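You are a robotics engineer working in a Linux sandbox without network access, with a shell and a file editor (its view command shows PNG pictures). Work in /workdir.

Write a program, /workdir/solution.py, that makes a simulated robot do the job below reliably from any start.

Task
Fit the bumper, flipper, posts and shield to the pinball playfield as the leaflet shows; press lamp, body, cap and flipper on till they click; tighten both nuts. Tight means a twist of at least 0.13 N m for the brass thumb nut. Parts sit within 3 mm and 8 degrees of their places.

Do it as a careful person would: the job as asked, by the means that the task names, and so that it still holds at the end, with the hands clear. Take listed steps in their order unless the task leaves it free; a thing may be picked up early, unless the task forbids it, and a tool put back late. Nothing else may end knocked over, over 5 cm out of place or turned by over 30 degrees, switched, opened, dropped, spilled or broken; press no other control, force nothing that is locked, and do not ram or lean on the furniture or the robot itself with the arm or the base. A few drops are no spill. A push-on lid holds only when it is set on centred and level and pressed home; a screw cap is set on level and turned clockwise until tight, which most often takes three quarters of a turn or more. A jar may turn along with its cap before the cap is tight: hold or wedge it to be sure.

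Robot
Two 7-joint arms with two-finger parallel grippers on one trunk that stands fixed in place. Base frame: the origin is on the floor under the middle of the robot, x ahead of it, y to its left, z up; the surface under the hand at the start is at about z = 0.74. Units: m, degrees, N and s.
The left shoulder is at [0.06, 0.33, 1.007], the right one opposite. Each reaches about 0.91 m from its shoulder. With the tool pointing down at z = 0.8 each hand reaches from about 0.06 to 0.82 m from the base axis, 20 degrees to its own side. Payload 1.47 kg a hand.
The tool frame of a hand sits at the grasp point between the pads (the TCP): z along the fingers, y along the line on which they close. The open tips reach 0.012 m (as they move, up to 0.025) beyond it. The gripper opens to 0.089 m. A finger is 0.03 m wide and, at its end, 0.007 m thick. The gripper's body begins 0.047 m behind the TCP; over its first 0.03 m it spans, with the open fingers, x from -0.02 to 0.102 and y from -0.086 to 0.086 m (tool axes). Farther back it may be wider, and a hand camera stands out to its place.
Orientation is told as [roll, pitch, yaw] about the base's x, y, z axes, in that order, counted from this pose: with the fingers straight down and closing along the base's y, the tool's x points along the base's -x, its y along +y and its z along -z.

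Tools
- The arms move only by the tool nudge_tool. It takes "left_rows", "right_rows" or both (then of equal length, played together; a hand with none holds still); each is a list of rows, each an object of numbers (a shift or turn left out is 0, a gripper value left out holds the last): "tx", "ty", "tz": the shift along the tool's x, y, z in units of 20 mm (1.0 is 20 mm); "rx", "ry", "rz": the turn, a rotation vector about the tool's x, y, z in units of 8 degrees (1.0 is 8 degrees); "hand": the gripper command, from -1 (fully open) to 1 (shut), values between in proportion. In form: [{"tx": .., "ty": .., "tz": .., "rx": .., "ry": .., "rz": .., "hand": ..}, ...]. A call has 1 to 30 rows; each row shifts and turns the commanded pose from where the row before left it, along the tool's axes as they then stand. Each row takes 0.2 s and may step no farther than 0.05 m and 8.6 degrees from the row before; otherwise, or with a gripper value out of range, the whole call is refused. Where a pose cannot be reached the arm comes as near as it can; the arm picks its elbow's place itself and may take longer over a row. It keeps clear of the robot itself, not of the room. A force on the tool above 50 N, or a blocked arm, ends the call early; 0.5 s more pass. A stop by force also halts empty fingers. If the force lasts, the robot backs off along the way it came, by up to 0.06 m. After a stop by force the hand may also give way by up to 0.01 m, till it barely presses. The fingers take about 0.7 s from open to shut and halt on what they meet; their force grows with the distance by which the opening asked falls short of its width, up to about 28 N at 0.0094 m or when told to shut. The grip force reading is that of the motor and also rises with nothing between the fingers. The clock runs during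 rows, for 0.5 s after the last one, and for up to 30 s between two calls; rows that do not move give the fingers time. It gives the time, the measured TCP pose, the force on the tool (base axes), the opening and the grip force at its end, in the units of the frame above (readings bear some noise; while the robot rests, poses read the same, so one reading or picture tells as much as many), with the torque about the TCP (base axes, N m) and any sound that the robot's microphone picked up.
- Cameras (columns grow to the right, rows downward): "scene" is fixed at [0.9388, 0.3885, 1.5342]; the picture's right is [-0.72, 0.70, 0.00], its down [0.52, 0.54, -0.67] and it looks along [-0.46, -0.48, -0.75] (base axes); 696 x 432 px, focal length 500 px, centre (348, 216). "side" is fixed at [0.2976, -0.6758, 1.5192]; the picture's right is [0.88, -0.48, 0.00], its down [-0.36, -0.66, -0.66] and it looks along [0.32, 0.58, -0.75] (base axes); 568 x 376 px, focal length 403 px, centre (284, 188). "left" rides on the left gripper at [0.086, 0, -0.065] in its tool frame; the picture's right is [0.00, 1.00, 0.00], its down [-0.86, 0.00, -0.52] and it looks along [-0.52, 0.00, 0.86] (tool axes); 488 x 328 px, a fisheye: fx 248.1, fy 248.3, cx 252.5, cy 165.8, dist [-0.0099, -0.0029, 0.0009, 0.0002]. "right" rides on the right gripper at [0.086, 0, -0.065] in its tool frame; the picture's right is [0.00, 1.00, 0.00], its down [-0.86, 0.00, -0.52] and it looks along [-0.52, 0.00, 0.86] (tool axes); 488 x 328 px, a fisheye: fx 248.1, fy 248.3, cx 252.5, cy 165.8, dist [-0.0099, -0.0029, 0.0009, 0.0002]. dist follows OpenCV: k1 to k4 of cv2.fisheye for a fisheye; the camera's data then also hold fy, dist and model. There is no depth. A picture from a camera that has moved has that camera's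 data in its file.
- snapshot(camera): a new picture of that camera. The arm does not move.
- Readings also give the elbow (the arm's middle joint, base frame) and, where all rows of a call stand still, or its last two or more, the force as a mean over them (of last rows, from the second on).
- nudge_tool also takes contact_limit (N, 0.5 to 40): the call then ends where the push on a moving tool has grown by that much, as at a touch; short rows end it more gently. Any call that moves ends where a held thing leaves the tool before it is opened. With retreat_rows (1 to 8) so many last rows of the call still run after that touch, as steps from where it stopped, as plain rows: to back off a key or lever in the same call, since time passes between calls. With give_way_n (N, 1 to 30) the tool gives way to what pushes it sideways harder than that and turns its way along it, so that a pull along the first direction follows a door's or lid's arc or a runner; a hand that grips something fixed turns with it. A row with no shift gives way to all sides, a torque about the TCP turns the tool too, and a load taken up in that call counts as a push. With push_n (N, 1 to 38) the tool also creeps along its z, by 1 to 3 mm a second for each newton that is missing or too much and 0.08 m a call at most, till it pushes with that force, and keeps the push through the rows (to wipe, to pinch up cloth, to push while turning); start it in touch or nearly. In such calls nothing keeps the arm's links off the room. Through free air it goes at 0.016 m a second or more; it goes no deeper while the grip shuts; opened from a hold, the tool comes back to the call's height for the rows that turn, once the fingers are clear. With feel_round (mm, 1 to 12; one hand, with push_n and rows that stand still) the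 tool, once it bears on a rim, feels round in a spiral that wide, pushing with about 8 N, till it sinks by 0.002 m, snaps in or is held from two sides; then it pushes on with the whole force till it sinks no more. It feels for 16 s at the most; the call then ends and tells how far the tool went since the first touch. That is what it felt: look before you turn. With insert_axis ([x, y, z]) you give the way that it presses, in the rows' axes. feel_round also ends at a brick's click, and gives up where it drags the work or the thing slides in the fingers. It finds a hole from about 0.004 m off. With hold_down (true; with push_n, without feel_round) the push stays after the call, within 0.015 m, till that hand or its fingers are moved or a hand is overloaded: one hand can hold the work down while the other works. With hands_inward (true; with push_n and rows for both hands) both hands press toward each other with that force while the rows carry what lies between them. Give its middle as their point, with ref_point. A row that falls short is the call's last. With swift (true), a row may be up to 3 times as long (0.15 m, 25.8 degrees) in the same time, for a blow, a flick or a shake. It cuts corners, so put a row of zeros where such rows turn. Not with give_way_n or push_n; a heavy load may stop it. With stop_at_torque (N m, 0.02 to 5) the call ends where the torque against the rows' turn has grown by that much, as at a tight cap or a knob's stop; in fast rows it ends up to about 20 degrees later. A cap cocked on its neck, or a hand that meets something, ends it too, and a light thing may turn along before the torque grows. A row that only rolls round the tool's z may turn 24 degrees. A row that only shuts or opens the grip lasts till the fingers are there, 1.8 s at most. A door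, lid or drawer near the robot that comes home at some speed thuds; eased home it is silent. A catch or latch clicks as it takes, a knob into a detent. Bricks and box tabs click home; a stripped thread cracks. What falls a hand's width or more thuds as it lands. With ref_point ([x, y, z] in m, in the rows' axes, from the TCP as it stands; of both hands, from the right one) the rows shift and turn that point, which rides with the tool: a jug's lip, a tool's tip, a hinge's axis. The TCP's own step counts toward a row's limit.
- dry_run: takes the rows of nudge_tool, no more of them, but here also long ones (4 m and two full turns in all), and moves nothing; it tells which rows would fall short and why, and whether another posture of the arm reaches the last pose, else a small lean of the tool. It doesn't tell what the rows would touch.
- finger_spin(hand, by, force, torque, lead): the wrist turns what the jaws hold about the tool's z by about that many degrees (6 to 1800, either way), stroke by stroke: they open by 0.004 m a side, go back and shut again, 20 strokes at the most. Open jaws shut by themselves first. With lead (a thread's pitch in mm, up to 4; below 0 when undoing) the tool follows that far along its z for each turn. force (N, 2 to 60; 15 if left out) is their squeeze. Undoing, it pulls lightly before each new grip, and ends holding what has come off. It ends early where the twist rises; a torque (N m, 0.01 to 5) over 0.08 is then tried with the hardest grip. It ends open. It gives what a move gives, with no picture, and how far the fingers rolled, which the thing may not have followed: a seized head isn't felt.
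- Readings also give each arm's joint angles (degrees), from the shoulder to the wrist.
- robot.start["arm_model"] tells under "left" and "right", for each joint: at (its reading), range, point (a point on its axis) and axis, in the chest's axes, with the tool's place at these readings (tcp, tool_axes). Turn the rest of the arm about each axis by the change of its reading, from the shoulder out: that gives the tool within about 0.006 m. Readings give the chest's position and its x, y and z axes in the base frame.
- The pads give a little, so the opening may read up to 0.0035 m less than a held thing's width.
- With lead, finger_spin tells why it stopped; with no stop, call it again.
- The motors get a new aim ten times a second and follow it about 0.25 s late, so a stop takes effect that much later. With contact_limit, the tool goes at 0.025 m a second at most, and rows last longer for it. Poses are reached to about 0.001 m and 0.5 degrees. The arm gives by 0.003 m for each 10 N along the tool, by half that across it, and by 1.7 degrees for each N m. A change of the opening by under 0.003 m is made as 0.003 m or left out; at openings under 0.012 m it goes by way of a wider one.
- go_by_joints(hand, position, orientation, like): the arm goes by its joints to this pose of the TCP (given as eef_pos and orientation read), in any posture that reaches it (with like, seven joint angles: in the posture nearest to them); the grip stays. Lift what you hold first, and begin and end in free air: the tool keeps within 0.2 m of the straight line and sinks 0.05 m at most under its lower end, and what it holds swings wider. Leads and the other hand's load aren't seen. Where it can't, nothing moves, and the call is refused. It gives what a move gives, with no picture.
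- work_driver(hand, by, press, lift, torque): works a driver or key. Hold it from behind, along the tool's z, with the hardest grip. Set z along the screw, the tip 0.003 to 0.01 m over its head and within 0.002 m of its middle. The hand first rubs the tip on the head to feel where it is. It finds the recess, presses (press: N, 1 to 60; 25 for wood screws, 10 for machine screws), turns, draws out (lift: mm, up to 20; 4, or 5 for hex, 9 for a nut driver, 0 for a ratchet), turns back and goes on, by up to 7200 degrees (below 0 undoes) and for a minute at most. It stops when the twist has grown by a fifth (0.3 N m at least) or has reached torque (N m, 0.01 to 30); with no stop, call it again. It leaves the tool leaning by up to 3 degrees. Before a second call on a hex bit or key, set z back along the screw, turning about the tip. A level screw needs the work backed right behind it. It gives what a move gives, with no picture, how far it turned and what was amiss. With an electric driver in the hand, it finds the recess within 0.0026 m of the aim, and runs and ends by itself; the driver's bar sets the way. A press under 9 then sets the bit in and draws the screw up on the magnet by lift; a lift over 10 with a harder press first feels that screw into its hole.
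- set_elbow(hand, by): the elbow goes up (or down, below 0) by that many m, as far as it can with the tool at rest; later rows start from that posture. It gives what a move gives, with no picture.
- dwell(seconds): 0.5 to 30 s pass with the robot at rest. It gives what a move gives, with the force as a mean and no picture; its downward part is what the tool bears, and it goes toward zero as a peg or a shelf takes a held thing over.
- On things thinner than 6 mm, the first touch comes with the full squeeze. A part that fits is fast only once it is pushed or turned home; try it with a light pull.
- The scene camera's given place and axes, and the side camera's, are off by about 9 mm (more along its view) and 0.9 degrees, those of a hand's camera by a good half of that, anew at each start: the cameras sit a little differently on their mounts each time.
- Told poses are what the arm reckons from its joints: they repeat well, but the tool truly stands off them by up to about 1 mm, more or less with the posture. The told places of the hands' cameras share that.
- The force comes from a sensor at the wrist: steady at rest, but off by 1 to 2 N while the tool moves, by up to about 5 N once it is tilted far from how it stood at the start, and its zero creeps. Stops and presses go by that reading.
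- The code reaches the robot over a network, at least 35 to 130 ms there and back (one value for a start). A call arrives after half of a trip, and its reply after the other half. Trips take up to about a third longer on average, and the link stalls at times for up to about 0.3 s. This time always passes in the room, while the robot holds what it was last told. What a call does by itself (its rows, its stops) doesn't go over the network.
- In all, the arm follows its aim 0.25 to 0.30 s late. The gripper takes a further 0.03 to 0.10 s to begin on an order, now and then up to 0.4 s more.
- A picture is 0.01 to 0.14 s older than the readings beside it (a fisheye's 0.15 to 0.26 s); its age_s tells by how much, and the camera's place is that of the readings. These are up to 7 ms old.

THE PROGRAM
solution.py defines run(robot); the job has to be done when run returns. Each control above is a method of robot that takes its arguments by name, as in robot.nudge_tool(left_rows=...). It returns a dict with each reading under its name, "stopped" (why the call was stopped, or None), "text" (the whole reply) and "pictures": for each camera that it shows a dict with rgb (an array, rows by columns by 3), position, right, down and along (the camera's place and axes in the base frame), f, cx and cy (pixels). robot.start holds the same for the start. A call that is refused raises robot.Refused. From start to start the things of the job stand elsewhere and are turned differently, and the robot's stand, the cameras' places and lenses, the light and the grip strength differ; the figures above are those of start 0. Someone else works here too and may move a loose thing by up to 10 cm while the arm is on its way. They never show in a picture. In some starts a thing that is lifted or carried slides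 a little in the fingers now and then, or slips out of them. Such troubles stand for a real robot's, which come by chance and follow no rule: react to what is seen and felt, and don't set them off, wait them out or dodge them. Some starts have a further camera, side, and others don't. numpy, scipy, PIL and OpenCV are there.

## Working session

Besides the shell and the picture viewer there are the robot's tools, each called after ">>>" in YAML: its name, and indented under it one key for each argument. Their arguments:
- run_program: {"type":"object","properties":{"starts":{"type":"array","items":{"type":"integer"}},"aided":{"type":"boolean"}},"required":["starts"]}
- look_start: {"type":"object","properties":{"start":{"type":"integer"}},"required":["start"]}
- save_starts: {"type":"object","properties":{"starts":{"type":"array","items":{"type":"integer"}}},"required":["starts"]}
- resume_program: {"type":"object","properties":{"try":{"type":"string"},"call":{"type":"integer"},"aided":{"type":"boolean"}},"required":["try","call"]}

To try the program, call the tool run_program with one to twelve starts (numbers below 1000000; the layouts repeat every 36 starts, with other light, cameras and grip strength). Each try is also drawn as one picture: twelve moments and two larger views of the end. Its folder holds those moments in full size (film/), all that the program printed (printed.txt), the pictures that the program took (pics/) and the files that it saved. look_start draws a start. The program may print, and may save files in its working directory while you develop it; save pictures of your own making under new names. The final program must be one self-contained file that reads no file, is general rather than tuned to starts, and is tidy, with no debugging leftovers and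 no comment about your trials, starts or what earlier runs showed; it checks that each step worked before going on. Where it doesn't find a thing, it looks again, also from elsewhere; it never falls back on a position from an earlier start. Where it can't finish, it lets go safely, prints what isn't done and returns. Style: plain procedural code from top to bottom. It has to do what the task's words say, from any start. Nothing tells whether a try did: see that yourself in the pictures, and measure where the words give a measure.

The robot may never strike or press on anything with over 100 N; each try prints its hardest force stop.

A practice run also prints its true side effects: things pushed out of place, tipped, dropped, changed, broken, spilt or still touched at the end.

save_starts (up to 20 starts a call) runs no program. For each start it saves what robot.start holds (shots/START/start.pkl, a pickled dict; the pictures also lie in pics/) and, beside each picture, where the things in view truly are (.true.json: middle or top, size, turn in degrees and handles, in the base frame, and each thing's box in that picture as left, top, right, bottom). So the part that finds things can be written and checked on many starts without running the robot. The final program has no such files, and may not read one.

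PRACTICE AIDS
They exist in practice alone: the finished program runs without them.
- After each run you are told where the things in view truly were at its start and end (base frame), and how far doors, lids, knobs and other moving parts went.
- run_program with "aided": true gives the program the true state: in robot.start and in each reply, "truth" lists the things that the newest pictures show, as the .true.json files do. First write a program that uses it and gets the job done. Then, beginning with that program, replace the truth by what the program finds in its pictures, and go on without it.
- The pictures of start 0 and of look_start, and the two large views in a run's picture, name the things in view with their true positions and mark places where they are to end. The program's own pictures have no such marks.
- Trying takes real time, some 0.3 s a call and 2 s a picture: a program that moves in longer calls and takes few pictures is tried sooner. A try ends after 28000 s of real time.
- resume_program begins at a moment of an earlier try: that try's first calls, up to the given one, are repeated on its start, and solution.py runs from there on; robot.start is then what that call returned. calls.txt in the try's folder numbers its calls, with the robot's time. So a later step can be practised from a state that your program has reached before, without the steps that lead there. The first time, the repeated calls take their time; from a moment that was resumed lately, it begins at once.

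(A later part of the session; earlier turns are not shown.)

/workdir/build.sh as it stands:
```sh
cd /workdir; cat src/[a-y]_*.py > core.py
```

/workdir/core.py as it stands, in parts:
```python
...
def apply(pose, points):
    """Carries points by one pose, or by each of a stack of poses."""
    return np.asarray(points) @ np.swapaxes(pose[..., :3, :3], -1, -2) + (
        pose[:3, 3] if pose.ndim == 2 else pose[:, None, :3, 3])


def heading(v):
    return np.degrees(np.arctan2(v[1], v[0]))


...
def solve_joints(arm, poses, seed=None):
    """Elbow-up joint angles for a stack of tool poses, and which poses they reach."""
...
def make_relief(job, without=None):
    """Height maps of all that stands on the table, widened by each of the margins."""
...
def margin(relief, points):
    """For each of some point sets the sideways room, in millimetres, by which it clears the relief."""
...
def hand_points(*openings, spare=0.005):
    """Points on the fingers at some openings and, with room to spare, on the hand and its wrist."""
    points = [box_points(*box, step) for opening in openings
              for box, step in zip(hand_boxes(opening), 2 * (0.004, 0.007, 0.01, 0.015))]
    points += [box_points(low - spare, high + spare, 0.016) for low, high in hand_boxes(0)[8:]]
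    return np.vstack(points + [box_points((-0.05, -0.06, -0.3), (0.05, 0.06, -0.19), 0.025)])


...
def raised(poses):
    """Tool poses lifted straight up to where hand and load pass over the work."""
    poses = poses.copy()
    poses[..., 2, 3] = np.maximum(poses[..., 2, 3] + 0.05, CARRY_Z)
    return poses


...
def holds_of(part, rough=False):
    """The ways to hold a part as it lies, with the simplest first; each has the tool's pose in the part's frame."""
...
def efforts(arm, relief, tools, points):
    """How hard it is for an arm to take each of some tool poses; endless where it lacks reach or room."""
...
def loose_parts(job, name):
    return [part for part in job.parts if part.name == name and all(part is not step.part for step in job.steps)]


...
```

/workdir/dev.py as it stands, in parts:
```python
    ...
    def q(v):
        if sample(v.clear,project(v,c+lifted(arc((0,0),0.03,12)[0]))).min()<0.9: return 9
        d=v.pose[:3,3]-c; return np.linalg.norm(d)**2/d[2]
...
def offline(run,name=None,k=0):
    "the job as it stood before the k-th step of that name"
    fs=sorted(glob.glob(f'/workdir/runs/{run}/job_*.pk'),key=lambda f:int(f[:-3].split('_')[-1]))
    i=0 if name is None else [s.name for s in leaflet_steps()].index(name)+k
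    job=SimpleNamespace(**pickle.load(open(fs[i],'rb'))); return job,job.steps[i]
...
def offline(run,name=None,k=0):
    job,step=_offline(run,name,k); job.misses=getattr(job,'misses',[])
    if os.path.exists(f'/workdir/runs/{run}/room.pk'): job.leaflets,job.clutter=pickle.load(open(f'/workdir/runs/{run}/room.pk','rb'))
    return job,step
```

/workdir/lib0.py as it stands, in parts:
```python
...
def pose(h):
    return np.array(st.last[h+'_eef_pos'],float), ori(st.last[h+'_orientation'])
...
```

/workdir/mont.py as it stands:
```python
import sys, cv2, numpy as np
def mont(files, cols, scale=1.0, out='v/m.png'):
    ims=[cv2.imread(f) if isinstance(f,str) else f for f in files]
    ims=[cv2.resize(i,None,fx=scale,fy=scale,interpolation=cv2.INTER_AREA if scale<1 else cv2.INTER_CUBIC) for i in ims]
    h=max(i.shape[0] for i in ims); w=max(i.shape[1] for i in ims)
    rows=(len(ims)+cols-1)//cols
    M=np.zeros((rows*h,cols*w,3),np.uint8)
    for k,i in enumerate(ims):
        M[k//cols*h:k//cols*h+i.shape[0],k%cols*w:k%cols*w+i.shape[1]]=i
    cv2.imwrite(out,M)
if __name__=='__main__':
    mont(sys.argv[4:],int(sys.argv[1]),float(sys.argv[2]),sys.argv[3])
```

```bash
cd /workdir && cat src/j_hand.py src/k_run.py dev.py
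```

```text
# ---------------------------------------------------------------- taking and setting down

def sink_to(job, arm, pose, heights):
    """Comes down over a pose by stages, each of which makes up for the sideways miss of the one before."""
    miss = np.zeros(2)
    for height in heights:
        glide(job, arm, shift(*-miss, height) @ pose, step=0.01)
        miss += 0.7 * (tool_now(job, arm) - pose)[:2, 3]
    return shift(*-miss) @ pose


def touch_down(job, arm, pose):
    return glide(job, arm, pose, 0.002, contact_limit=3)


def lift(job, arm, height):
    glide(job, arm, shift(z=height) @ arm.aim)


def compliance(job, arm):
    """How far the tool gives way for each newton on it, by its own spring and by those of the joints."""
    (tool,), (places,), (axes,) = forward(arm, reading(job, arm, "joint angles")[None])
    levers = np.cross(axes, tool[:3, 3] - places)
    return (levers.T @ levers + 0.15 * (np.eye(3) + np.outer(tool[:3, 2], tool[:3, 2]))) * MM


def bear_down(job, arm, rest, push, over=None):
    """One step toward pushing straight down with a force, if asked over a place; gives the push.

    The rest is the force that is read in free air.
    """
    change = 0.9 * compliance(job, arm) @ (reading(job, arm, "force") - rest - push * UP)
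    if over is not None:
        change[:2] += 0.7 * (over - reading(job, arm, "eef_pos")[:2])
    glide(job, arm, frame(change) @ arm.aim, 0.002)
    return (reading(job, arm, "force") - rest)[2]


def holding(job, arm):
    return arm.held is not None and gap_now(job, arm) > 0.0015 and abs(gap_now(job, arm) - arm.held.hold.width) < 0.004


def let_go(job, arm):
    part, arm.held = arm.held, None
    part.pose = tool_now(job, arm) @ part.in_hand
    set_opening(job, arm, part.hold.opening)


def take(job, plan):
    """Picks a part up as planned; False if it isn't there or doesn't stay in the fingers."""
    arm, part, hold = plan.arm, plan.part, plan.hold
    set_opening(job, arm, hold.opening)
    if not travel(job, arm, raised(plan.start @ hold.tool), plan.relief):
        return False
    glide(job, arm, shift(z=0.045) @ plan.start @ hold.tool)
    view = look(job, arm)
    score, part.pose = sight([view], part.name, [plan.start], 0.008, 0.001)
    note("   resight", round(score, 2), untwist(inverse(plan.start) @ part.pose).round(1)) #dev
    keep(job, "pre", view, part) #dev
    if score > KINDS[part.name].least + 0.1:
        glide(job, arm, sink_to(job, arm, part.pose @ hold.tool, (0.03,)), 0.004, contact_limit=5)
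        if job.state["stopped"]: st(job, arm, "down") #dev
        set_opening(job, arm, 0)
        part.hold, part.in_hand = hold, inverse(tool_now(job, arm)) @ part.pose
        part.in_hand[1, 3] -= apply(part.in_hand, hold.point)[1]
        arm.held, part.down = part, -arm.aim[2, :3]
        if not holding(job, arm):
            st(job, arm, "grip") #dev
            let_go(job, arm)
    lift(job, arm, raised(plan.start @ hold.tool)[2, 3] - arm.aim[2, 3])
    return holding(job, arm)


def set_down(job, arm, pose, relief):
    """Lays the held part on the table."""
    tool = pose @ inverse(arm.held.in_hand)
    if not travel(job, arm, raised(tool), relief) or not holding(job, arm):
        return False
    glide(job, arm, shift(z=0.02) @ tool)
    touch_down(job, arm, shift(z=-0.003) @ tool)
    st(job, arm, "set down") #dev
    part, kept = arm.held, holding(job, arm)
    let_go(job, arm)
    part.pose = resting(part.name, middle_of(part), heading(pose[:, 2]) + 90 if pose[2, 2] < 0.99 else heading(pose[:, 0]), tilt_of(pose))
    glide(job, arm, raised(tool))
    return kept


def see_in_hand(job, arm, view):
    """Finds how the held part sits in the fingers; it may have turned or slid down between them."""
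    part, shape = arm.held, SHAPES[arm.held.name]
    mounted(view, arm.mount, fingers=False)
    pose = view.tool @ part.in_hand
    about = upright(*apply(pose, part.hold.point), heading(view.tool[:, 1]) + 90)
    long = KINDS[part.name].period > 0
    turns = itertools.product((0,), (0, 4, -4, 8, -8, 12, -12), (0, 3, -3)) if long else [(0, 0, 0)]
    slides = np.vstack(np.arange(0, 9, 0.5)[:, None, None] * MM * (-UP, view.tool[:3, :3] @ part.down))
    slid = np.linalg.norm(slides, axis=1) > 1.2 * MM
    guesses = []
    for angles in turns:
        guess = about @ twist((0, 0, 0, *angles)) @ inverse(about) @ pose
        scores = edge_scores(view, shape, guess, slides) - 0.04 * slid
        guesses.append((scores.max(), frame((slides * slid[:, None])[scores.argmax()]), guess))
    guesses.sort(key=lambda guess: -guess[0])
    slack = (1, 0.6, 0.4, 1, 4, 2) if long else (0.5, 0.3, 0.3, 0.3, 0.5, 0.3)
    fits = [fit_shape([view], shape, slide @ pose, slack, slide @ about, slide @ guess) for _, slide, guess in guesses[:3]]
    score, fitted = max(fits, key=lambda fit: fit[0])
    note("   inhand", round(score, 2), untwist(inverse(about) @ fitted @ inverse(pose) @ about).round(1), true_offset(job, part.name, pose, about)) #dev
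    part.pose, part.in_hand = fitted, inverse(view.tool) @ fitted
    keep(job, "hov", view, part, nominal=pose, about=about) #dev
    return score


def feel_way(job, arm, rest):
    """Frees a held part that has caught on its pin: by a light push, or else by feeling round."""
    caught = tool_now(job, arm)[2, 3]
    for push in (4, 6):
        bear_down(job, arm, rest, push)
    st(job, arm, "shove") #dev
    if tool_now(job, arm)[2, 3] > caught - 2 * MM:
        nudge(job, arm, [{}] * 3, push_n=6, feel_round=3, insert_axis=(-UP @ arm.aim[:3, :3]).tolist())
        st(job, arm, "feel") #dev
    for _ in range(5):
        if np.linalg.norm(reading(job, arm, "force") - rest) > 1.2:
            bear_down(job, arm, rest, 0.3)
    arm.aim = tool_now(job, arm)


def set_on(job, plan, step):
    """Threads the held part onto its pin and lowers it to its seat."""
    arm, part = plan.arm, plan.part
    seat = shift(z=-step.drop) @ inverse(job.board) @ plan.goal
    enough = NUT_RUN + 1.6 * MM if step.name == "nut" else step.drop + np.clip((step.rise - step.drop) / 3, 1.5 * MM, 3 * MM)
    if not travel(job, arm, raised(plan.goal @ plan.hold.tool), plan.relief):
        return False
    for _ in range(3):
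        if not holding(job, arm):
            return False
        glide(job, arm, shift(z=max(step.rise + 0.01, 0.025)) @ job.board @ seat @ inverse(part.in_hand))
        view = look(job, arm)
        if not follow_board(job, view) or not holding(job, arm):
            return False
        see_in_hand(job, arm, view)
        end = sink_to(job, arm, job.board @ seat @ inverse(part.in_hand), step.rise + np.array((0.007, 0.003)))
        rest = reading(job, arm, "force")
        for felt in range(3):
            touch_down(job, arm, shift(z=end[2, 3] - arm.aim[2, 3] + max(step.drop - 0.001, 0) - 0.002) @ arm.aim)
            st(job, arm, "touch") #dev
            if not holding(job, arm) or tool_now(job, arm)[2, 3] - end[2, 3] < enough:
                return holding(job, arm)
            if felt < 2:
                feel_way(job, arm, rest)
        lift(job, arm, end[2, 3] + step.rise + 0.01 - arm.aim[2, 3])
    return False


# ---------------------------------------------------------------- pressing and tightening

GRIP_PUSH = 20
MOST_PUSH = 41
NUT_RUN = 5.3 * MM
NUT_PITCH = 0.85 * MM
NUT_TORQUES = (0.08, 0.2, 0.3, 0.3)


def press(job, arm, over, most):
    """Pushes down over a place, ever harder and at last with a small circling, until there is a click."""
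    start, rest, push = tool_now(job, arm), reading(job, arm, "force"), 0.0
    eased = arm.aim
    circling = list(arc((0, 0), 2 * MM, 6)[0]) * (most == MOST_PUSH)
    for aside in [0.0] * int(most / 4 + 1) + circling:
        if job.clicked or np.linalg.norm((tool_now(job, arm) - start)[:3, 3]) > 4.5 * MM:
            break
        push = bear_down(job, arm, rest, min(push + 5, most), over + aside)
        st(job, arm, "push") #dev
    note("   pressed", round(push), job.clicked) #dev
    glide(job, arm, eased, 0.003)
    st(job, arm, "eased") #dev


def press_home(job, step):
    """Presses a seated part with the fingertips."""
    opening = 0.036 if step.name == "body" else 0.0
    relief = make_relief(job, step.part)
    top = apply(step.seat, (0, 0, SHAPES[step.name].points[:, 2].max() + MM))
    angles = list(itertools.product(range(0, 360, 15), (0, 12, 24, 36)))
    tools = np.array([tool_pose(top, azimuth, tilt) @ shift(0.0145 * (tilt > 0), 0, -tip_reach(opening))
                      for azimuth, tilt in angles])
    arm, tool = easiest(job, relief, shift(z=0.005) @ job.board @ tools, opening, np.array(angles)[:, 1] / 6)
    if arm is None or not travel(job, arm, raised(tool), make_relief(job)):
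        return
    tool = inverse(job.board) @ shift(z=-0.005) @ tool
    set_opening(job, arm, opening)
    glide(job, arm, shift(z=0.03) @ job.board @ tool)
    if follow_board(job, look(job, arm)):
        tool = job.board @ tool
        touched = touch_down(job, arm, shift(z=-0.005) @ sink_to(job, arm, tool, (0.012, 0.006)))
        st(job, arm, "top") #dev
        if touched and tool_now(job, arm)[2, 3] - tool[2, 3] < 0.003:
            press(job, arm, tool[:2, 3], MOST_PUSH)
        lift(job, arm, 0.05)


def screwed(pose, axis, angle, depth=0.0):
    """A pose turned clockwise round an upright axis and lowered."""
    return frame(axis) @ upright(0, 0, -depth, -angle) @ frame(-axis) @ pose


def screw(job, arm, axis, angle, depth=0.0, pace=8, **options):
    """Turns the hand clockwise round an upright axis while it sinks; gives the angle that it went."""
    count = int(abs(angle) / pace - 1e-6) + 1
    row = rows_between(arm.aim, screwed(arm.aim, axis, angle / count, depth / count), 1, pace + 0.1)
    aim = screwed(arm.aim, axis, angle, depth)
    arm.aim = tool_now(job, arm) if nudge(job, arm, row * count, swift=pace > 8, **options) else aim
    return angle - (heading(arm.aim[:, 1]) - heading(aim[:, 1]) + 60) % 360 + 60


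def tighten(job, plan, step):
    """Runs the held nut down its stud stroke by stroke and twists it tight."""
    arm, nut = plan.arm, plan.part
    axis = (job.board @ step.seat)[:3, 3]
    top = tool_now(job, arm)
    top[:3, 3] += axis + (NUT_RUN - 0.7 * MM) * UP - apply(top, nut.in_hand[:3, 3] * (1, 0, 1))
    opening = nut.hold.width + 0.007
    yaws = np.arange(-240, 241, 8)
    costs = efforts(arm, plan.relief, np.array([screwed(top, axis, yaw) for yaw in yaws]), hand_points(opening))
    barred = yaws[~np.isfinite(costs)]
    first = max([-128, *barred[barred < 0]]) + 8
    last = min([first + 248, *barred[barred > 0]]) - 8
    pace = 20 if tilt_of(top) > 178 else 8
    note("   strokes", first, last, pace) #dev
    at = depth = reached = 0.0
    torques = list(NUT_TORQUES)
    arm.aim = tool_now(job, arm)
    glide(job, arm, top)
    home_in(job, arm, top)
    while torques and depth < 1.5 * NUT_RUN and holding(job, arm):
        if reached:
            stroke = screw(job, arm, axis, min(last - at, 45), pace=3, stop_at_torque=torques[0])
        else:
            sink = (last - at) / 360 * NUT_PITCH
            stroke = screw(job, arm, axis, last - at, sink * (depth < NUT_RUN), pace if depth + sink < 0.8 * NUT_RUN else 8,
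                           stop_at_torque=torques[0])
            depth += max(stroke, 60) / 360 * NUT_PITCH
        st(job, arm, f"stroke {depth / NUT_PITCH:.2f} {stroke:.0f} {torques[0]}") #dev
        if job.state["stopped"] and depth > 0.6 * NUT_RUN:
            reached = torques.pop(0)
        elif reached >= NUT_TORQUES[1]:
            torques.pop(0)
        else:
            reached, torques = 0.0, list(NUT_TORQUES)
        if torques:
            set_opening(job, arm, opening)
            at += stroke + screw(job, arm, axis, first - at - stroke, pace=pace)
            home_in(job, arm, screwed(top, axis, at, min(depth, NUT_RUN - 0.7 * MM)))
            set_opening(job, arm, 0)
    note(f"   tight {reached} turns {depth / NUT_PITCH:.2f}") #dev
    return reached >= NUT_TORQUES[1]


# ---------------------------------------------------------------- the job

def loose_parts(job, name):
    return [part for part in job.parts if part.name == name and all(part is not step.part for step in job.steps)]


def fit_part(job, step):
    """One go at bringing a part to its seat; what goes astray is looked for again."""
    if step.name == "ring":
        for part in loose_parts(job, "ring"):
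            forget(job, part)
            look_closer(job, "ring", [middle_of(part)])
    if not loose_parts(job, step.name):
        find_again(job, step.name, [])
    plan = plan_step(job, step, loose_parts(job, step.name))
    if plan is None:
        note(step.name, "NO PLAN") #dev
        return False
    arm, part = plan.arm, plan.part
    note(step.name, arm.name, "direct" if plan.direct else "STAGE", round(plan.cost, 1), "tilts", round(180 - tilt_of(plan.start @ plan.hold.tool)), round(180 - tilt_of(plan.goal @ plan.hold.tool)), "t", job.state["clock"]) #dev
    job.clicked = False
    placed = take(job, plan) and (set_on(job, plan, step) if plan.direct else set_down(job, arm, plan.goal, plan.relief))
    if placed and plan.direct:
        if step.click:
            press(job, arm, tool_now(job, arm)[:2, 3], GRIP_PUSH)
        step.done = tighten(job, plan, step) if step.name == "nut" else job.clicked or not step.click
        let_go(job, arm)
        lift(job, arm, 0.05)
        step.part = part
        view = look(job, arm)
        follow_board(job, view)
        keep(job, "post", view, part) #dev
        note("   seated", round(likeness([view], part.name, part.pose), 2), true_offset(job, part.name, part.pose, part.pose)) #dev
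    elif not placed:
        note("   LOST", gap_now(job, arm)) #dev
        if holding(job, arm):
            set_down(job, arm, plan.start, plan.relief)
        arm.held = None
    lift(job, arm, max(CARRY_Z - arm.aim[2, 3], 0))
    if not placed:
        forget(job, part)
        find_again(job, step.name, [np.r_[arm.aim[:2, 3], TABLE_Z]])
    return True


def carry_out(job, step):
    """Does one step of the leaflet; False if it can't be done."""
    for _ in range(6):
        if step.part is None and not fit_part(job, step):
            break
        if step.part is not None:
            break
    for _ in range(3):
        if step.part is not None and step.click and not step.done:
            press_home(job, step)
            step.done = job.clicked
    return step.done


def run(robot):
    arms = {hand: make_arm(robot.start, hand) for hand in HANDS}
    job = SimpleNamespace(robot=robot, state=robot.start, settled=False, clicked=False, arms=arms, steps=leaflet_steps(),
                          board=None, parts=[], leaflets=[], clutter=np.zeros((0, 3)),
                          table=np.ones(plane_grid(WORK_LOW, WORK_HIGH, MAP_STEP).shape[:2], np.uint8))
    begin_dev(job) #dev
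    for arm in arms.values():
        arm.aim = tool_now(job, arm)
    if find_board(job):
        survey(job)
        for step in job.steps:
            checkpoint(job) #dev
            if not carry_out(job, step):
                note("FAILED", step.name) #dev
        for arm in arms.values():
            travel(job, arm, park_pose(arm), make_relief(job))
    undone = [step.name for step in job.steps if not step.done]
    print("Not done: " + ", ".join(undone) if undone else "All parts are fitted.")
    end_dev(job) #dev
import sys,pickle,time
sys.path.insert(0,'/workdir')
from core import *
np.set_printoptions(precision=3,suppress=True,linewidth=200)
def save(name,view,/,**k):
    d=dict(vars(view)); d['rgb']=view.rgb.astype(np.uint8); d['clear']=view.clear.astype(np.uint8); d['grain']=None; d['paints']={}; d.update(k)
    pickle.dump(d,open(name+'.pkl','wb'))
def load(f):
    d=pickle.load(open(f,'rb')); d['rgb']=d['rgb'].astype(np.float32); d['clear']=d['clear'].astype(np.float32); d['grain']=None; d['paints']={}; return SimpleNamespace(**d)
def begin(robot):
    job=SimpleNamespace(robot=robot,state=robot.start,settled=False,arms={h:make_arm(robot.start,h) for h in HANDS})
    for a in job.arms.values(): a.aim=tool_now(job,a)
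    return job
def go(job,arm,pose):
    q,ok=solve_joints(arm,pose[None])
    if not ok[0]: print('no ik',pose[:3,3]); return False
    return swing(job,arm,pose,q[0])
def park(job,arm): go(job,arm,tool_pose((0.33,0.5*arm.side,1.08),30*arm.side,0))
def calib(job,arm,board):
    c=board[:3,3]; az=heading(c-arm.shoulder); out=unit((c-arm.shoulder)*(1,1,0))
    views=[]
    for tilts,spins,d in [((5,15,25,35),(-90,0,90),0.13),((35,45,55),(90,0,-90),0.15)]:
        for t in tilts:
            p=tool_pose(c,az,t)@shift(z=-d)
            if solve_joints(arm,(shift(*out*0.02)@p)[None])[1][0]: break
        for s in spins:
            if go(job,arm,p@turn('z',s)):
                views.append(look(job,arm)); save(f'cal_{arm.name}_{len(views)}',views[-1])
    tr=[locate_print(v,board) for v in views]
    print([(int(t.count),round(float(t.share),2)) for t in tr])
    ok=[i for i,t in enumerate(tr) if t.share>0.4]
    arm.mount,b,sw=fit_mount([views[i] for i in ok],[tr[i] for i in ok])
    print(arm.name,'mount',untwist(arm.mount),'board',untwist(b),sw*1000)
    return b
def first_board(job):
    return max((match_print(make_view(job.robot.start['pictures'][h])) for h in HANDS),key=lambda r:r[1])[0]
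def crop(view,c,half,px=380):
    "virtual pinhole looking at c; returns image and a projector"
    c=np.array(c,float); d=unit(c-view.pose[:3,3]); r=unit(np.cross(view.pose[:3,1],d)) if abs(d[2])>0.95 else unit(np.cross(d,UP)); dn=np.cross(d,r)
    g=plane_grid((-half,-half),(half-1e-9,half-1e-9),2*half/px)
    uv=project(view,c+g[...,:1]*r+g[...,1:2]*dn).astype(np.float32)
    im=cv2.remap(view.rgb,uv,None,cv2.INTER_CUBIC).clip(0,255).astype(np.uint8)[...,::-1].copy()
    D=np.linalg.norm(c-view.pose[:3,3])
    def pr(P):
        q=np.asarray(P)-view.pose[:3,3]; s=D/(q@d)
        return np.stack([(q@r*s+half)/(2*half)*px,(q@dn*s+half)/(2*half)*px],-1)
    return im,pr
def dots(im,uv,col=(0,255,0),r=0):
    for u in np.reshape(uv,(-1,2)):
        if np.isfinite(u).all() and abs(u).max()<1e5: cv2.circle(im,(int(round(u[0])),int(round(u[1]))),r,col,-1)
def label(im,t,y=12,col=(255,255,255)): cv2.putText(im,str(t),(3,y),0,.42,(0,0,0),3); cv2.putText(im,str(t),(3,y),0,.42,col)
from mont import mont
import os
def start_no(): return int(os.getcwd().split('start')[-1].split('_')[0])
def elevation(v,T,lo=(-0.02,-0.005),hi=(0.02,0.055),step=0.00015,gamma=0.7,tick=0.005):
    "picture laid on the vertical plane through T's z axis facing the camera"
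    c=apply(inverse(T),v.pose[:3,3]); r=unit(np.cross(UP,c))
    g=plane_grid(lo,hi,step)[::-1]; P=g[...,:1]*r+g[...,1:2]*UP
    im=cv2.remap(v.rgb,project(v,apply(T,P)).astype(np.float32),None,cv2.INTER_CUBIC).clip(0,255); im=(255*(im/255)**gamma).astype(np.uint8)[...,::-1].copy()
    for x in np.arange(np.ceil(lo[0]/tick-1e-6)*tick,hi[0],tick):
        for y in np.arange(np.ceil(lo[1]/tick-1e-6)*tick,hi[1],tick):
            big=abs(round(x/tick))%2==0 and abs(round(y/tick))%2==0
            dots(im,[((x-lo[0])/step,len(g)-1-(y-lo[1])/step)],(0,0,255) if big else (0,255,0),1 if big else 0)
    label(im,f'el {np.degrees(np.arctan2(c[2]-0.02,np.hypot(*c[:2]))):.0f} d {np.linalg.norm(c):.2f}')
    return im
def overlay(v,shape,pose,px=320,half=None,text=None):
    c=apply(pose,(shape.centres.max(0)+shape.centres.min(0))/2); half=half or np.linalg.norm(np.ptp(shape.centres,axis=0))*0.5
    im,pr=crop(v,c,half,px); pts=outline_in(v,shape,pose)[0]; dots(im,pr(apply(pose,pts)),(255,0,255),1)
    if text is not None: label(im,text)
    return im
def tune(make,p0,sets,slack=(3,3,3,5,5,5),rounds=4,sig=1.5):
    "sets: list of [views,pose]; fits shape parameters"
    p=np.array(p0,float)+0.013
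    for it in range(rounds):
        S=make(p); D=[]
        for i in range(len(p)):
            for e in (1e-4,-1e-4):
                q=p.copy(); q[i]+=e; S2=make(q)
                if len(S2.points)==len(S.points): break
            D.append((S2.points-S.points)/e)
        D=np.array(D); E=[]
        for k,st in enumerate(sets):
            st[1]=fit_shape(st[0],S,st[1],slack)[1]
            for v in st[0]:
                ch=seen_edges(S,apply(inverse(st[1]),v.pose[:3,3])); E.append((k,v,D[:,ch],find_shape_edges(v,S,st[1],3 if it<2 else 1.5)))
        def cost(x):
            d=x[:len(p)]; T=[st[1]@twist(x[len(p)+6*k:][:6]) for k,st in enumerate(sets)]
            return np.concatenate([(p+d-p0)/sig,x[len(p):]/3]+[w*soften(2*((project(v,apply(T[k],P+np.tensordot(d,DD,1)))-px)*ac).sum(1)) for k,v,DD,(P,px,ac,w) in E])
        x=least_squares(cost,np.zeros(len(p)+6*len(sets)),method='lm',max_nfev=300).x; p+=x[:len(p)]
        for k,st in enumerate(sets): st[1]=st[1]@twist(x[len(p)+6*k:][:6])
        print(p.round(2),[round(float(np.mean([edge_scores(v,make(p),st[1])[0] for v in st[0]])),3) for st in sets])
    return make(p)
NAMES=dict(spring='skirt spring',skirt='yellow bumper skirt',ring='kicker ring',lamp='orange bumper lamp',body='white bumper body',cap='red bumper cap',flipper='flipper bat',post='green star post',shield='orange slingshot shield',nut='brass thumb nut')
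KIND={v:k for k,v in NAMES.items()}
def truth_poses(t):
    k=KIND[t['name']]; c=t['centre']; y=t['yaw']
    if k=='ring': return [upright(*c,y+a)@turn('x',t['tilt'])@shift(z=-0.022) for a in (0,180)]
    if k=='lamp': return [upright(*c[:2],0.7462,a)@turn('y',89)@shift(z=-0.013) for a in range(0,360,15)]
    if k=='flipper': return [upright(*c[:2],0.74,y)@shift(0.0222,0.0125)@turn('z',210)]
    if k=='shield': return [upright(*c[:2],0.758,y)@shift(0.0063,0.006)]
    return [upright(*c[:2],0.74)]
def good_views(vs,c,n=3):
    def q(v):
        if sample(v.clear,project(v,c+lifted(arc((0,0),0.03,12)[0]))).min()<0.9: return 9
        d=v.pose[:3,3]-c; return np.linalg.norm(d)**2/d[2]
    return [v for v in sorted(vs,key=q)[:n] if q(v)<1]
import glob
def survey_data(s):
    o=pickle.load(open(f'runs/009_start{s}/out.pkl','rb'))
    vs=[load(f) for f in sorted(glob.glob(f'runs/009_start{s}/s_*.pkl'))]
    vs=[v for v in vs if v.pose[1,3]<o['left'][1,3]+0.36]
    vs+=[mounted(v,o['m'+v.hand]) for v in map(load,sorted(glob.glob(f'runs/009_start{s}/cal_*.pkl')))]
    return o,vs
import builtins
def note(*a):
    with open('log.txt','a') as f: print(*[round(float(x),4) if isinstance(x,(float,np.floating)) else x for x in a],file=f)
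builtins.note=note; builtins.save=save
def known_job(robot,s=None):
    "job with offline survey results"
    s=start_no() if s is None else s
    st=pickle.load(open(f'/workdir/shots/{s}/start.pkl','rb'))
    job=pickle.load(open(f'/workdir/v/job{s}.pkl','rb')); o=pickle.load(open(f'/workdir/runs/009_start{s}/out.pkl','rb'))
    job.robot=robot; job.state=robot.start; job.settled=False; job.arms={h:make_arm(st,h) for h in HANDS}; job.clutter=np.zeros((0,3))
    for a in job.arms.values(): a.aim=tool_now(job,a); a.mount=o['m'+a.name]
    job.steps=leaflet_steps()
    for p in job.parts:
        p.placed=False; t=tilt_of(p.pose); t=min(KINDS[p.name].tilts,key=lambda x:abs(x-t))
        p.pose=resting(p.name,apply(p.pose,KINDS[p.name].middle),heading(p.pose[:,0]) if t==0 else heading(p.pose[:,2])+90,t,REST_HEIGHT*(p.name=='shield'))
    return job
def tru(job,cam,names=None):
    r=job.robot.snapshot(camera=cam)
    for t in r.get('truth',[]):
        if names is None or any(n in t['name'] for n in names): note('   truth',t['name'],(apply(inverse(job.board),t['centre'])*1000).round(1),t['yaw'],t['tilt'],(np.array(t['foot_top_z'])-0.774)*1000)
def st(job,arm,tag):
    s=job.state; p=arm.held
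    z=untwist(inverse(job.board)@tool_now(job,arm)@p.in_hand)[:3] if p is not None else apply(inverse(job.board),apply(tool_now(job,arm),(0,0,tip_reach(reading(job,arm,'opening')))))*1000
    note('  ',tag,z.round(1),'F',reading(job,arm,'force'),'op',reading(job,arm,'opening'),[l[:160] if 'force on the tool changed' not in l else 'touch' for l in s['text'].split('\n') if not l.startswith(('left','right','chest','clock','stops so'))])
builtins.st=st
def keep(job,tag,view,part=None,**k):
    job.kept=getattr(job,'kept',0)+1
    if part is not None: k.update(name=part.name,part=part.pose)
    save(f'{job.kept:03}_{part.name if part else ""}_{tag}',view,board=getattr(job,'board',None),**k)
builtins.keep=keep; builtins.probe=lambda *a:None
class Tap:
    "counts calls and remembers the newest truth"
    def __init__(s,robot): s.r=robot; s.start=robot.start; s.Refused=robot.Refused; s.truth=robot.start.get('truth',[]); s.n=0
    def __getattr__(s,k):
        def f(**a):
            r=getattr(s.r,k)(**a); s.n+=1
            if k=='snapshot': s.truth=r.get('truth',[])
            return r
        return f
T0=time.time()
def begin_dev(job): job.robot=Tap(job.robot)
def heard(job):
    l=[l[:110] for l in job.state['text'].split('\n') if l.startswith('heard') and 'snap' not in l or l.startswith('stopped') and 'as much as was asked' not in l and 'it sank' not in l]
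    if l: note('   !!',job.robot.n,l)
BOX={'flipper':apply(inverse(shift(0.0222,0.0125)@turn('z',210)),(0,0,0.011)),'shield':(-0.0063,-0.006,0.0015),'ring':(0,0,0.022),'spring':(0,0,0.0045)}
def true_offset(job,name,pose,about):
    c=apply(pose,BOX.get(name,(0,0,SHAPES[name].points[:,2].max()/2)))
    T=[t for t in job.robot.truth if t['name']==NAMES[name]]
    if not T: return ''
    t=min(T,key=lambda t:np.linalg.norm(t['centre']-c)); return f"true {((t['centre']-c)@about[:3,:3]*1e3).round(1)} tilt {t['tilt']}"
def checkpoint(job):
    d={k:v for k,v in vars(job).items() if k not in('robot','state')}
    pickle.dump(d,open(f'job_{job.robot.n:03}.pk','wb'))
def end_dev(job):
    note('END',[s.name for s in job.steps if not s.done],'clock',job.state['clock'],'real',round(time.time()-T0),'cpu',round(time.process_time()))
_keep=keep
def keep(job,tag,view,part=None,**k): _keep(job,tag,view,part,truth=job.robot.truth,**k)
for f in (begin_dev,heard,true_offset,checkpoint,end_dev,keep): setattr(builtins,f.__name__,f)
def resume(robot,d,n):
    job=SimpleNamespace(**pickle.load(open(f'/workdir/runs/{d}/job_{n:03}.pk','rb')))
    job.robot=Tap(robot); job.robot.n=n; job.state=robot.start
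    if 'left_eef_pos' not in job.state: job.state=job.robot.dwell(seconds=0.5)
    return job
def offline(run,name=None,k=0):
    "the job as it stood before the k-th step of that name"
    fs=sorted(glob.glob(f'/workdir/runs/{run}/job_*.pk'),key=lambda f:int(f[:-3].split('_')[-1]))
    i=0 if name is None else [s.name for s in leaflet_steps()].index(name)+k
    job=SimpleNamespace(**pickle.load(open(fs[i],'rb'))); return job,job.steps[i]
_offline=offline
def offline(run,name=None,k=0):
    job,step=_offline(run,name,k); job.misses=getattr(job,'misses',[])
    if os.path.exists(f'/workdir/runs/{run}/room.pk'): job.leaflets,job.clutter=pickle.load(open(f'/workdir/runs/{run}/room.pk','rb'))
    return job,step
```

```bash
cd /workdir && cat t40.py t41.py t38.py t36.py ed.py sec.sh stats.py; ls runs | tail -50
```

```text
from dev import *
import builtins; builtins.note=print
for d in sys.argv[1:]:
    job,_=offline(d); vs=[load(f) for f in sorted(glob.glob(f'runs/{d}/*survey.pkl'))]; parts=job.parts; job.parts=[]; old=job.leaflets; job.leaflets=[]; table=job.table; job.table=np.ones_like(table)
    t=time.time(); job.leaflets=find_leaflets(job,vs); job.table=table; job.parts=parts; job.clutter=find_clutter(job,vs)
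    print(d,[(untwist(inverse(a)@b)[[0,1,5]].round(1),round(heading(b[:,0]),1)) for a,b in zip(old,job.leaflets)],round(time.time()-t))
    pickle.dump((job.leaflets,job.clutter),open(f'runs/{d}/room.pk','wb'))
from dev import *
def desc(pl):
    if pl is None: return 'NONE'
    f=lambda a:f"az{heading(a[:,0]):.0f} t{np.degrees(np.arcsin(a[2,0])):.0f} r{np.degrees(np.arcsin(a[2,1])):.0f}"
    return f"{'direct' if pl.direct else 'rough' if pl.hold.rough else 'stage'} {pl.arm.name[0]} c{pl.cost:.1f} w{pl.hold.width*1e3:.0f}/{pl.hold.opening*1e3:.0f} skew{(heading(pl.start[:,0])-heading((pl.start@pl.hold.tool)[:,1])+45)%90-45:.0f} {f(pl.start@pl.hold.tool)} -> {f(pl.goal@pl.hold.tool)} tilt {tilt_of(pl.goal):.0f}"
if __name__=='__main__':
  for a in sys.argv[1:]:
    run,name=a.split(':'); job,step=offline(run,name); t=time.time()
    print(a,desc(plan_step(job,step,loose_parts(job,name))),f'{time.time()-t:.0f}s',flush=True)
from dev import *
run,name=sys.argv[1].split(':'); job,step=offline(run,name); part=max(loose_parts(job,name),key=lambda p:p.pose[0,3])
relief=make_relief(job,part); starts=variants(name,part.pose)
for hold in holds_of(part):
  if hold.opening-hold.width>0.01: continue
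  for arm in job.arms.values():
    T=starts@hold.tool; q,ok=solve_joints(arm,T); P=hand_points(hold.width,hold.opening); L=[]
    for t in T[ok]:
        W=apply(t,P); c=np.int32((W[:,:2]-WORK_LOW)/MM+.5); h=relief[0][c[:,1],c[:,0]]; bad=W[:,2]<h+MM
        L.append((bad.sum(),f"{arm.name} az{heading(t[:,0]):.0f} t{np.degrees(np.arcsin(t[2,0])):.0f} n{bad.sum()}",(P[bad].mean(0)*1e3).round() if bad.any() else '',W[bad].mean(0) if bad.any() else ''))
    if L: print(*min(L,key=lambda x:x[0])[1:])
from dev import *
ims=[]
for a in sys.argv[1:]:
    run,name=a.split(':'); job,step=offline(run,name); r=make_relief(job)[0]
    im=cv2.applyColorMap(np.uint8(np.clip(((r-0.74)/0.27).clip(0)**0.5,0,1)*255),cv2.COLORMAP_VIRIDIS)
    px=lambda p:tuple(np.int32((np.array(p[:2])-WORK_LOW)/MM).tolist())
    for p in loose_parts(job,name): cv2.circle(im,px(middle_of(p)),50,(0,0,255),2)
    for arm in job.arms.values(): cv2.circle(im,px(arm.shoulder),750,(255,255,255),1)
    im=im[150:1350,200:900][::-1,::-1].transpose(1,0,2); im=cv2.resize(im,None,fx=.5,fy=.5,interpolation=cv2.INTER_AREA); label(im,a); ims.append(im)
mont(ims,2)
def sub(p,a,b,new):
    "replaces from the text a up to (not including) b; b None = to the end"
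    p='/workdir/src/'+p+'.py'; s=open(p).read(); assert s.count(a)==1,(a,s.count(a)); i=s.index(a); j=len(s) if b is None else s.index(b,i+len(a))
    open(p,'w').write(s[:i]+new+s[j:])
def rep(p,a,new,n=1):
    p='/workdir/src/'+p+'.py'; s=open(p).read(); assert s.count(a)==n,(a,s.count(a)); open(p,'w').write(s.replace(a,new))
# sec.sh run name [maxlines]
echo "== $1 $2"; awk -v n="^($2) " '/^[a-z]+ (left|right|NO)/{on=($0~n)} on' runs/$1/log.txt | grep -Ev "${4:-   push|eased}" | sed -E "s/ +/ /g; s/\['touch'\]/T/g; s/ \[\]//; s/\[ /[/g; s/ \]/]/g; s/; the commanded pose.*//" | cut -c1-150 | head -${3:-25}
import sys,glob,re,collections,numpy as np
R=collections.defaultdict(lambda:collections.defaultdict(list))
for d in sum([sorted(glob.glob(f'runs/{a}_start*')) for a in sys.argv[1:]],[]):
    s=d.split('start')[1]; h=None
    for l in open(d+'/log.txt'):
        w=l.split()
        if re.match(r'[a-z]+ (left|right) (direct|STAGE)',l): h=w[0]; R[h]['n'].append(s)
        elif h and w[0]=='pressed': R[h]['press'].append(w[1]+('' if w[2]=='True' else 'x'))
        elif h and w[0] in('shove','feel'): R[h][w[0]].append(s)
        elif h and w[0] in('resight','inhand','seated'):
            R[h][w[0]].append(float(w[1]))
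            m=re.search(r'true \[([^]]*)\] tilt (\d+)',l)
            if m and w[0]=='inhand':
                t=np.array(m[1].split(),float); f=np.array(re.search(r'\[([^]]*)\]',l)[1].split(),float); R[h]['err'].append(t-f[:3])
                if abs(t).max()>1.7 or int(m[2])>3: print('slip?',s,h,' '.join(w))
for h,r in R.items():
    print(h,len(r['n']),*[f"{k} {min(r[k]):.2f}/{np.median(r[k]):.2f}" for k in('resight','inhand','seated') if r[k]],'err',np.mean(r['err'],0).round(1),np.std(r['err'],0).round(1),*[f"{k}: {','.join(r[k])}" for k in('shove','feel','press') if r[k]])
009_start0
009_start1
009_start10
009_start11
009_start2
009_start3
009_start4
009_start5
009_start6
009_start7
009_start8
009_start9
010_start0
010_start3
011_start0
012_start0
013_start0
013_start3
014_start0
014_start2
014_start4
015_start0
015_start3
016_start3
017_start3
018_start1
018_start10
018_start11
018_start12
018_start13
018_start2
018_start4
018_start5
018_start6
018_start7
018_start8
018_start9
019_start5
020_start14
020_start15
020_start16
020_start17
020_start18
020_start19
020_start20
020_start21
020_start22
020_start23
020_start24
020_start25
```

```bash
cd /workdir && ./build.sh && (python3 t40.py 018_start4 020_start14 018_start1 018_start2 018_start5 018_start6 & python3 t40.py 020_start25 020_start18 020_start19 020_start20 020_start23 020_start24; wait) 2>&1 | cut -c1-200; python3 t41.py 018_start4:shield 020_start14:ring; python3 t38.py 018_start4:shield | head -40; python3 t36.py 018_start4:shield 020_start14:ring
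```

```text
018_start4 [(array([0., 0., 0.]), np.float64(12.0)), (array([0., 0., 0.]), np.float64(8.5))] 2
020_start14 [(array([0., 0., 0.]), np.float64(-6.0)), (array([0., 0., 0.]), np.float64(-9.5))] 2
018_start1 [(array([0., 0., 0.]), np.float64(7.0)), (array([0., 0., 0.]), np.float64(5.0))] 2
018_start2 [(array([0., 0., 0.]), np.float64(4.5)), (array([0., 0., 0.]), np.float64(11.5))] 2
018_start5 [(array([0., 0., 0.]), np.float64(-13.5)), (array([0., 0., 0.]), np.float64(-11.0))] 2
018_start6 [(array([0., 0., 0.]), np.float64(1.5)), (array([0., 0., 0.]), np.float64(-7.0))] 2
020_start25 [(array([0., 0., 0.]), np.float64(-7.5)), (array([0., 0., 0.]), np.float64(-7.0))] 2
020_start18 [(array([0., 0., 0.]), np.float64(-3.0)), (array([0., 0., 0.]), np.float64(-2.5))] 2
020_start19 [(array([0., 0., 0.]), np.float64(-14.5)), (array([0., 0., 0.]), np.float64(-14.5))] 2
020_start20 [(array([0., 0., 0.]), np.float64(2.5)), (array([0., 0., 0.]), np.float64(6.5))] 2
020_start23 [(array([0., 0., 0.]), np.float64(-7.0)), (array([0., 0., 0.]), np.float64(-15.0))] 2
020_start24 [(array([0., 0., 0.]), np.float64(-8.5)), (array([0., 0., 0.]), np.float64(0.0))] 2
018_start4:shield NONE 15s
020_start14:ring stage r c5.1 w74/88 skew0 az72 t45 r0 -> az45 t23 r0 tilt 57 4s
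right az-0 t20 n0  
right az180 t-20 n0  
right az-125 t-20 n0  
right az55 t20 n0  
left az-0 t29 n0  
right az-0 t29 n0  
left az180 t-29 n0  
right az180 t-29 n0  
right az-125 t-29 n0  
right az55 t29 n0  
right az-0 t20 n0  
right az180 t-20 n0  
right az-125 t-20 n0  
right az-125 t-20 n0  
right az55 t20 n0  
right az55 t20 n0  
left az-0 t36 n0  
right az-0 t36 n0  
left az180 t-36 n0  
right az180 t-36 n0  
right az-125 t-36 n0  
right az55 t36 n0  
right az-0 t29 n0  
right az180 t-29 n0  
left az-0 t29 n0  
right az-0 t29 n0  
left az180 t-29 n0  
right az180 t-29 n0  
right az-125 t-29 n0  
right az55 t29 n0  
right az-125 t-29 n0  
right az55 t29 n0  
left az-0 t36 n0  
right az-0 t36 n0  
left az180 t-36 n0  
right az180 t-36 n0  
right az-125 t-36 n0  
right az55 t36 n0  
left az-78 t45 n0  
left az-0 t45 n0  
```

View /workdir/v/m.png

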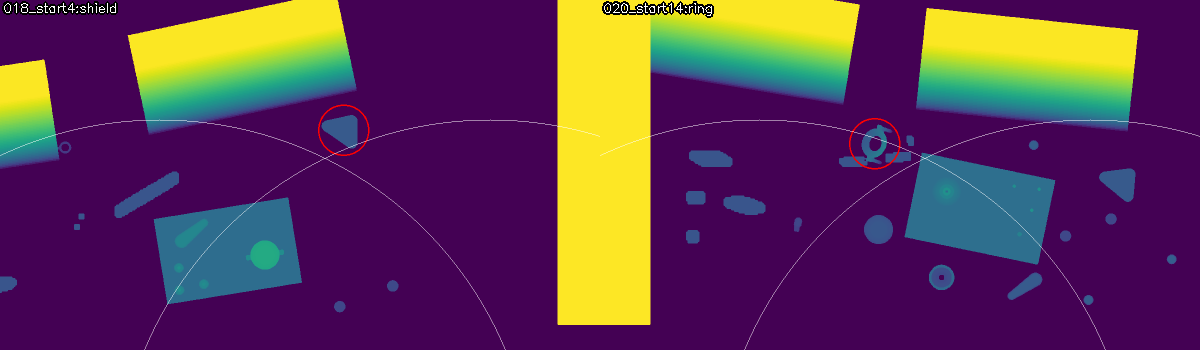

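```bash
cd /workdir && cat > t42.py <<'E'
from dev import *
run,name=sys.argv[1].split(':'); job,step=offline(run,name); part=loose_parts(job,name)[0]
relief=make_relief(job,part); goal=job.board@step.seat
print(job.arms['left'].limits.T)
for hold in holds_of(part):
  if hold.opening-hold.width>0.01: continue
  for arm in job.arms.values():
    P=hand_points(hold.width,hold.opening)
    e=efforts(arm,relief,(part.pose@hold.tool)[None],P)[0]
    if np.isfinite(e):
        t=goal@hold.tool; q,ok=solve_joints(arm,np.array([t,raised(t)]))
        print(arm.name,f"az{heading(t[:,0]):.0f} t{np.degrees(np.arcsin(t[2,0])):.0f}",round(e,1),ok,q[0].round(),margin(relief,apply(t[None],P)))
E
python3 t42.py 018_start4:shield | awk '!s[$1$2$3]++' | head -40; sh sec.sh 018_start4 shield
```

```text
[[-175. -116. -175.   -3. -175.  -95. -175.]
 [ 175.  118.  175.  181.  175.  178.  175.]]
right az-179 t28 0.7 [False False] [  46.   81.    6.   15.   13.  100. -132.] [2]
right az1 t-28 1.2 [False False] [ 46.  81.   6.  15.  13. 100.  48.] [2]
right az57 t-29 1.0 [False False] [ 56.  79.  -0.  15.  -0. 107.  -2.] [2]
right az-123 t29 0.8 [False False] [ 56.  79.  -1.  15.   0. 107. 172.] [2]
left az-179 t36 0.8 [False False] [   3.   33.    3.   98.    3.   84. -172.] [2]
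right az-179 t36 1.1 [False False] [  44.   81.    8.   15.   16.  104. -132.] [2]
left az1 t-36 1.0 [ True  True] [ 6. 33.  0. 98.  4. 84.  6.] [0]
right az1 t-36 1.4 [False False] [ 44.  81.   8.  15.  16. 104.  48.] [0]
right az57 t-36 1.4 [False False] [ 56.  80.  -0.  15.  -1. 113.  -2.] [2]
right az-123 t36 1.3 [False False] [ 56.  80.  -1.  15.  -0. 113. 172.] [2]
left az-179 t45 1.5 [False False] [   3.   42.    4.   87.    3.   96. -172.] [1]
right az-179 t45 2.4 [False False] [  42.   83.    9.   15.   19.  108. -132.] [1]
right az-123 t45 1.6 [False False] [ 56.  80.  -1.  15.  -0. 119. 172.] [1]
left az104 t57 1.4 [ True  True] [ 30.  36.  -3. 104. -38.  86. 150.] [0]
left az-179 t57 2.6 [False False] [   3.   55.    3.   69.    4.  113. -172.] [0]
right az-179 t57 3.8 [False False] [  39.   84.   10.   15.   23.  115. -133.] [0]
right az-123 t57 2.2 [False False] [ 56.  81.  -1.  15.  -1. 126. 172.] [0]
left az104 t64 1.5 [ True  True] [ 32.  41.  -3.  99. -40.  92. 151.] [0]
left az-179 t64 2.8 [False  True] [   3.   64.    3.   57.    5.  123. -172.] [0]
right az-179 t64 3.9 [False False] [  38.   86.   11.   15.   26.  118. -133.] [0]
right az-123 t64 2.4 [False False] [ 56.  82.  -1.  15.  -1. 129. 172.] [0]
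== 018_start4 shield
shield NO PLAN
FAILED shield
```

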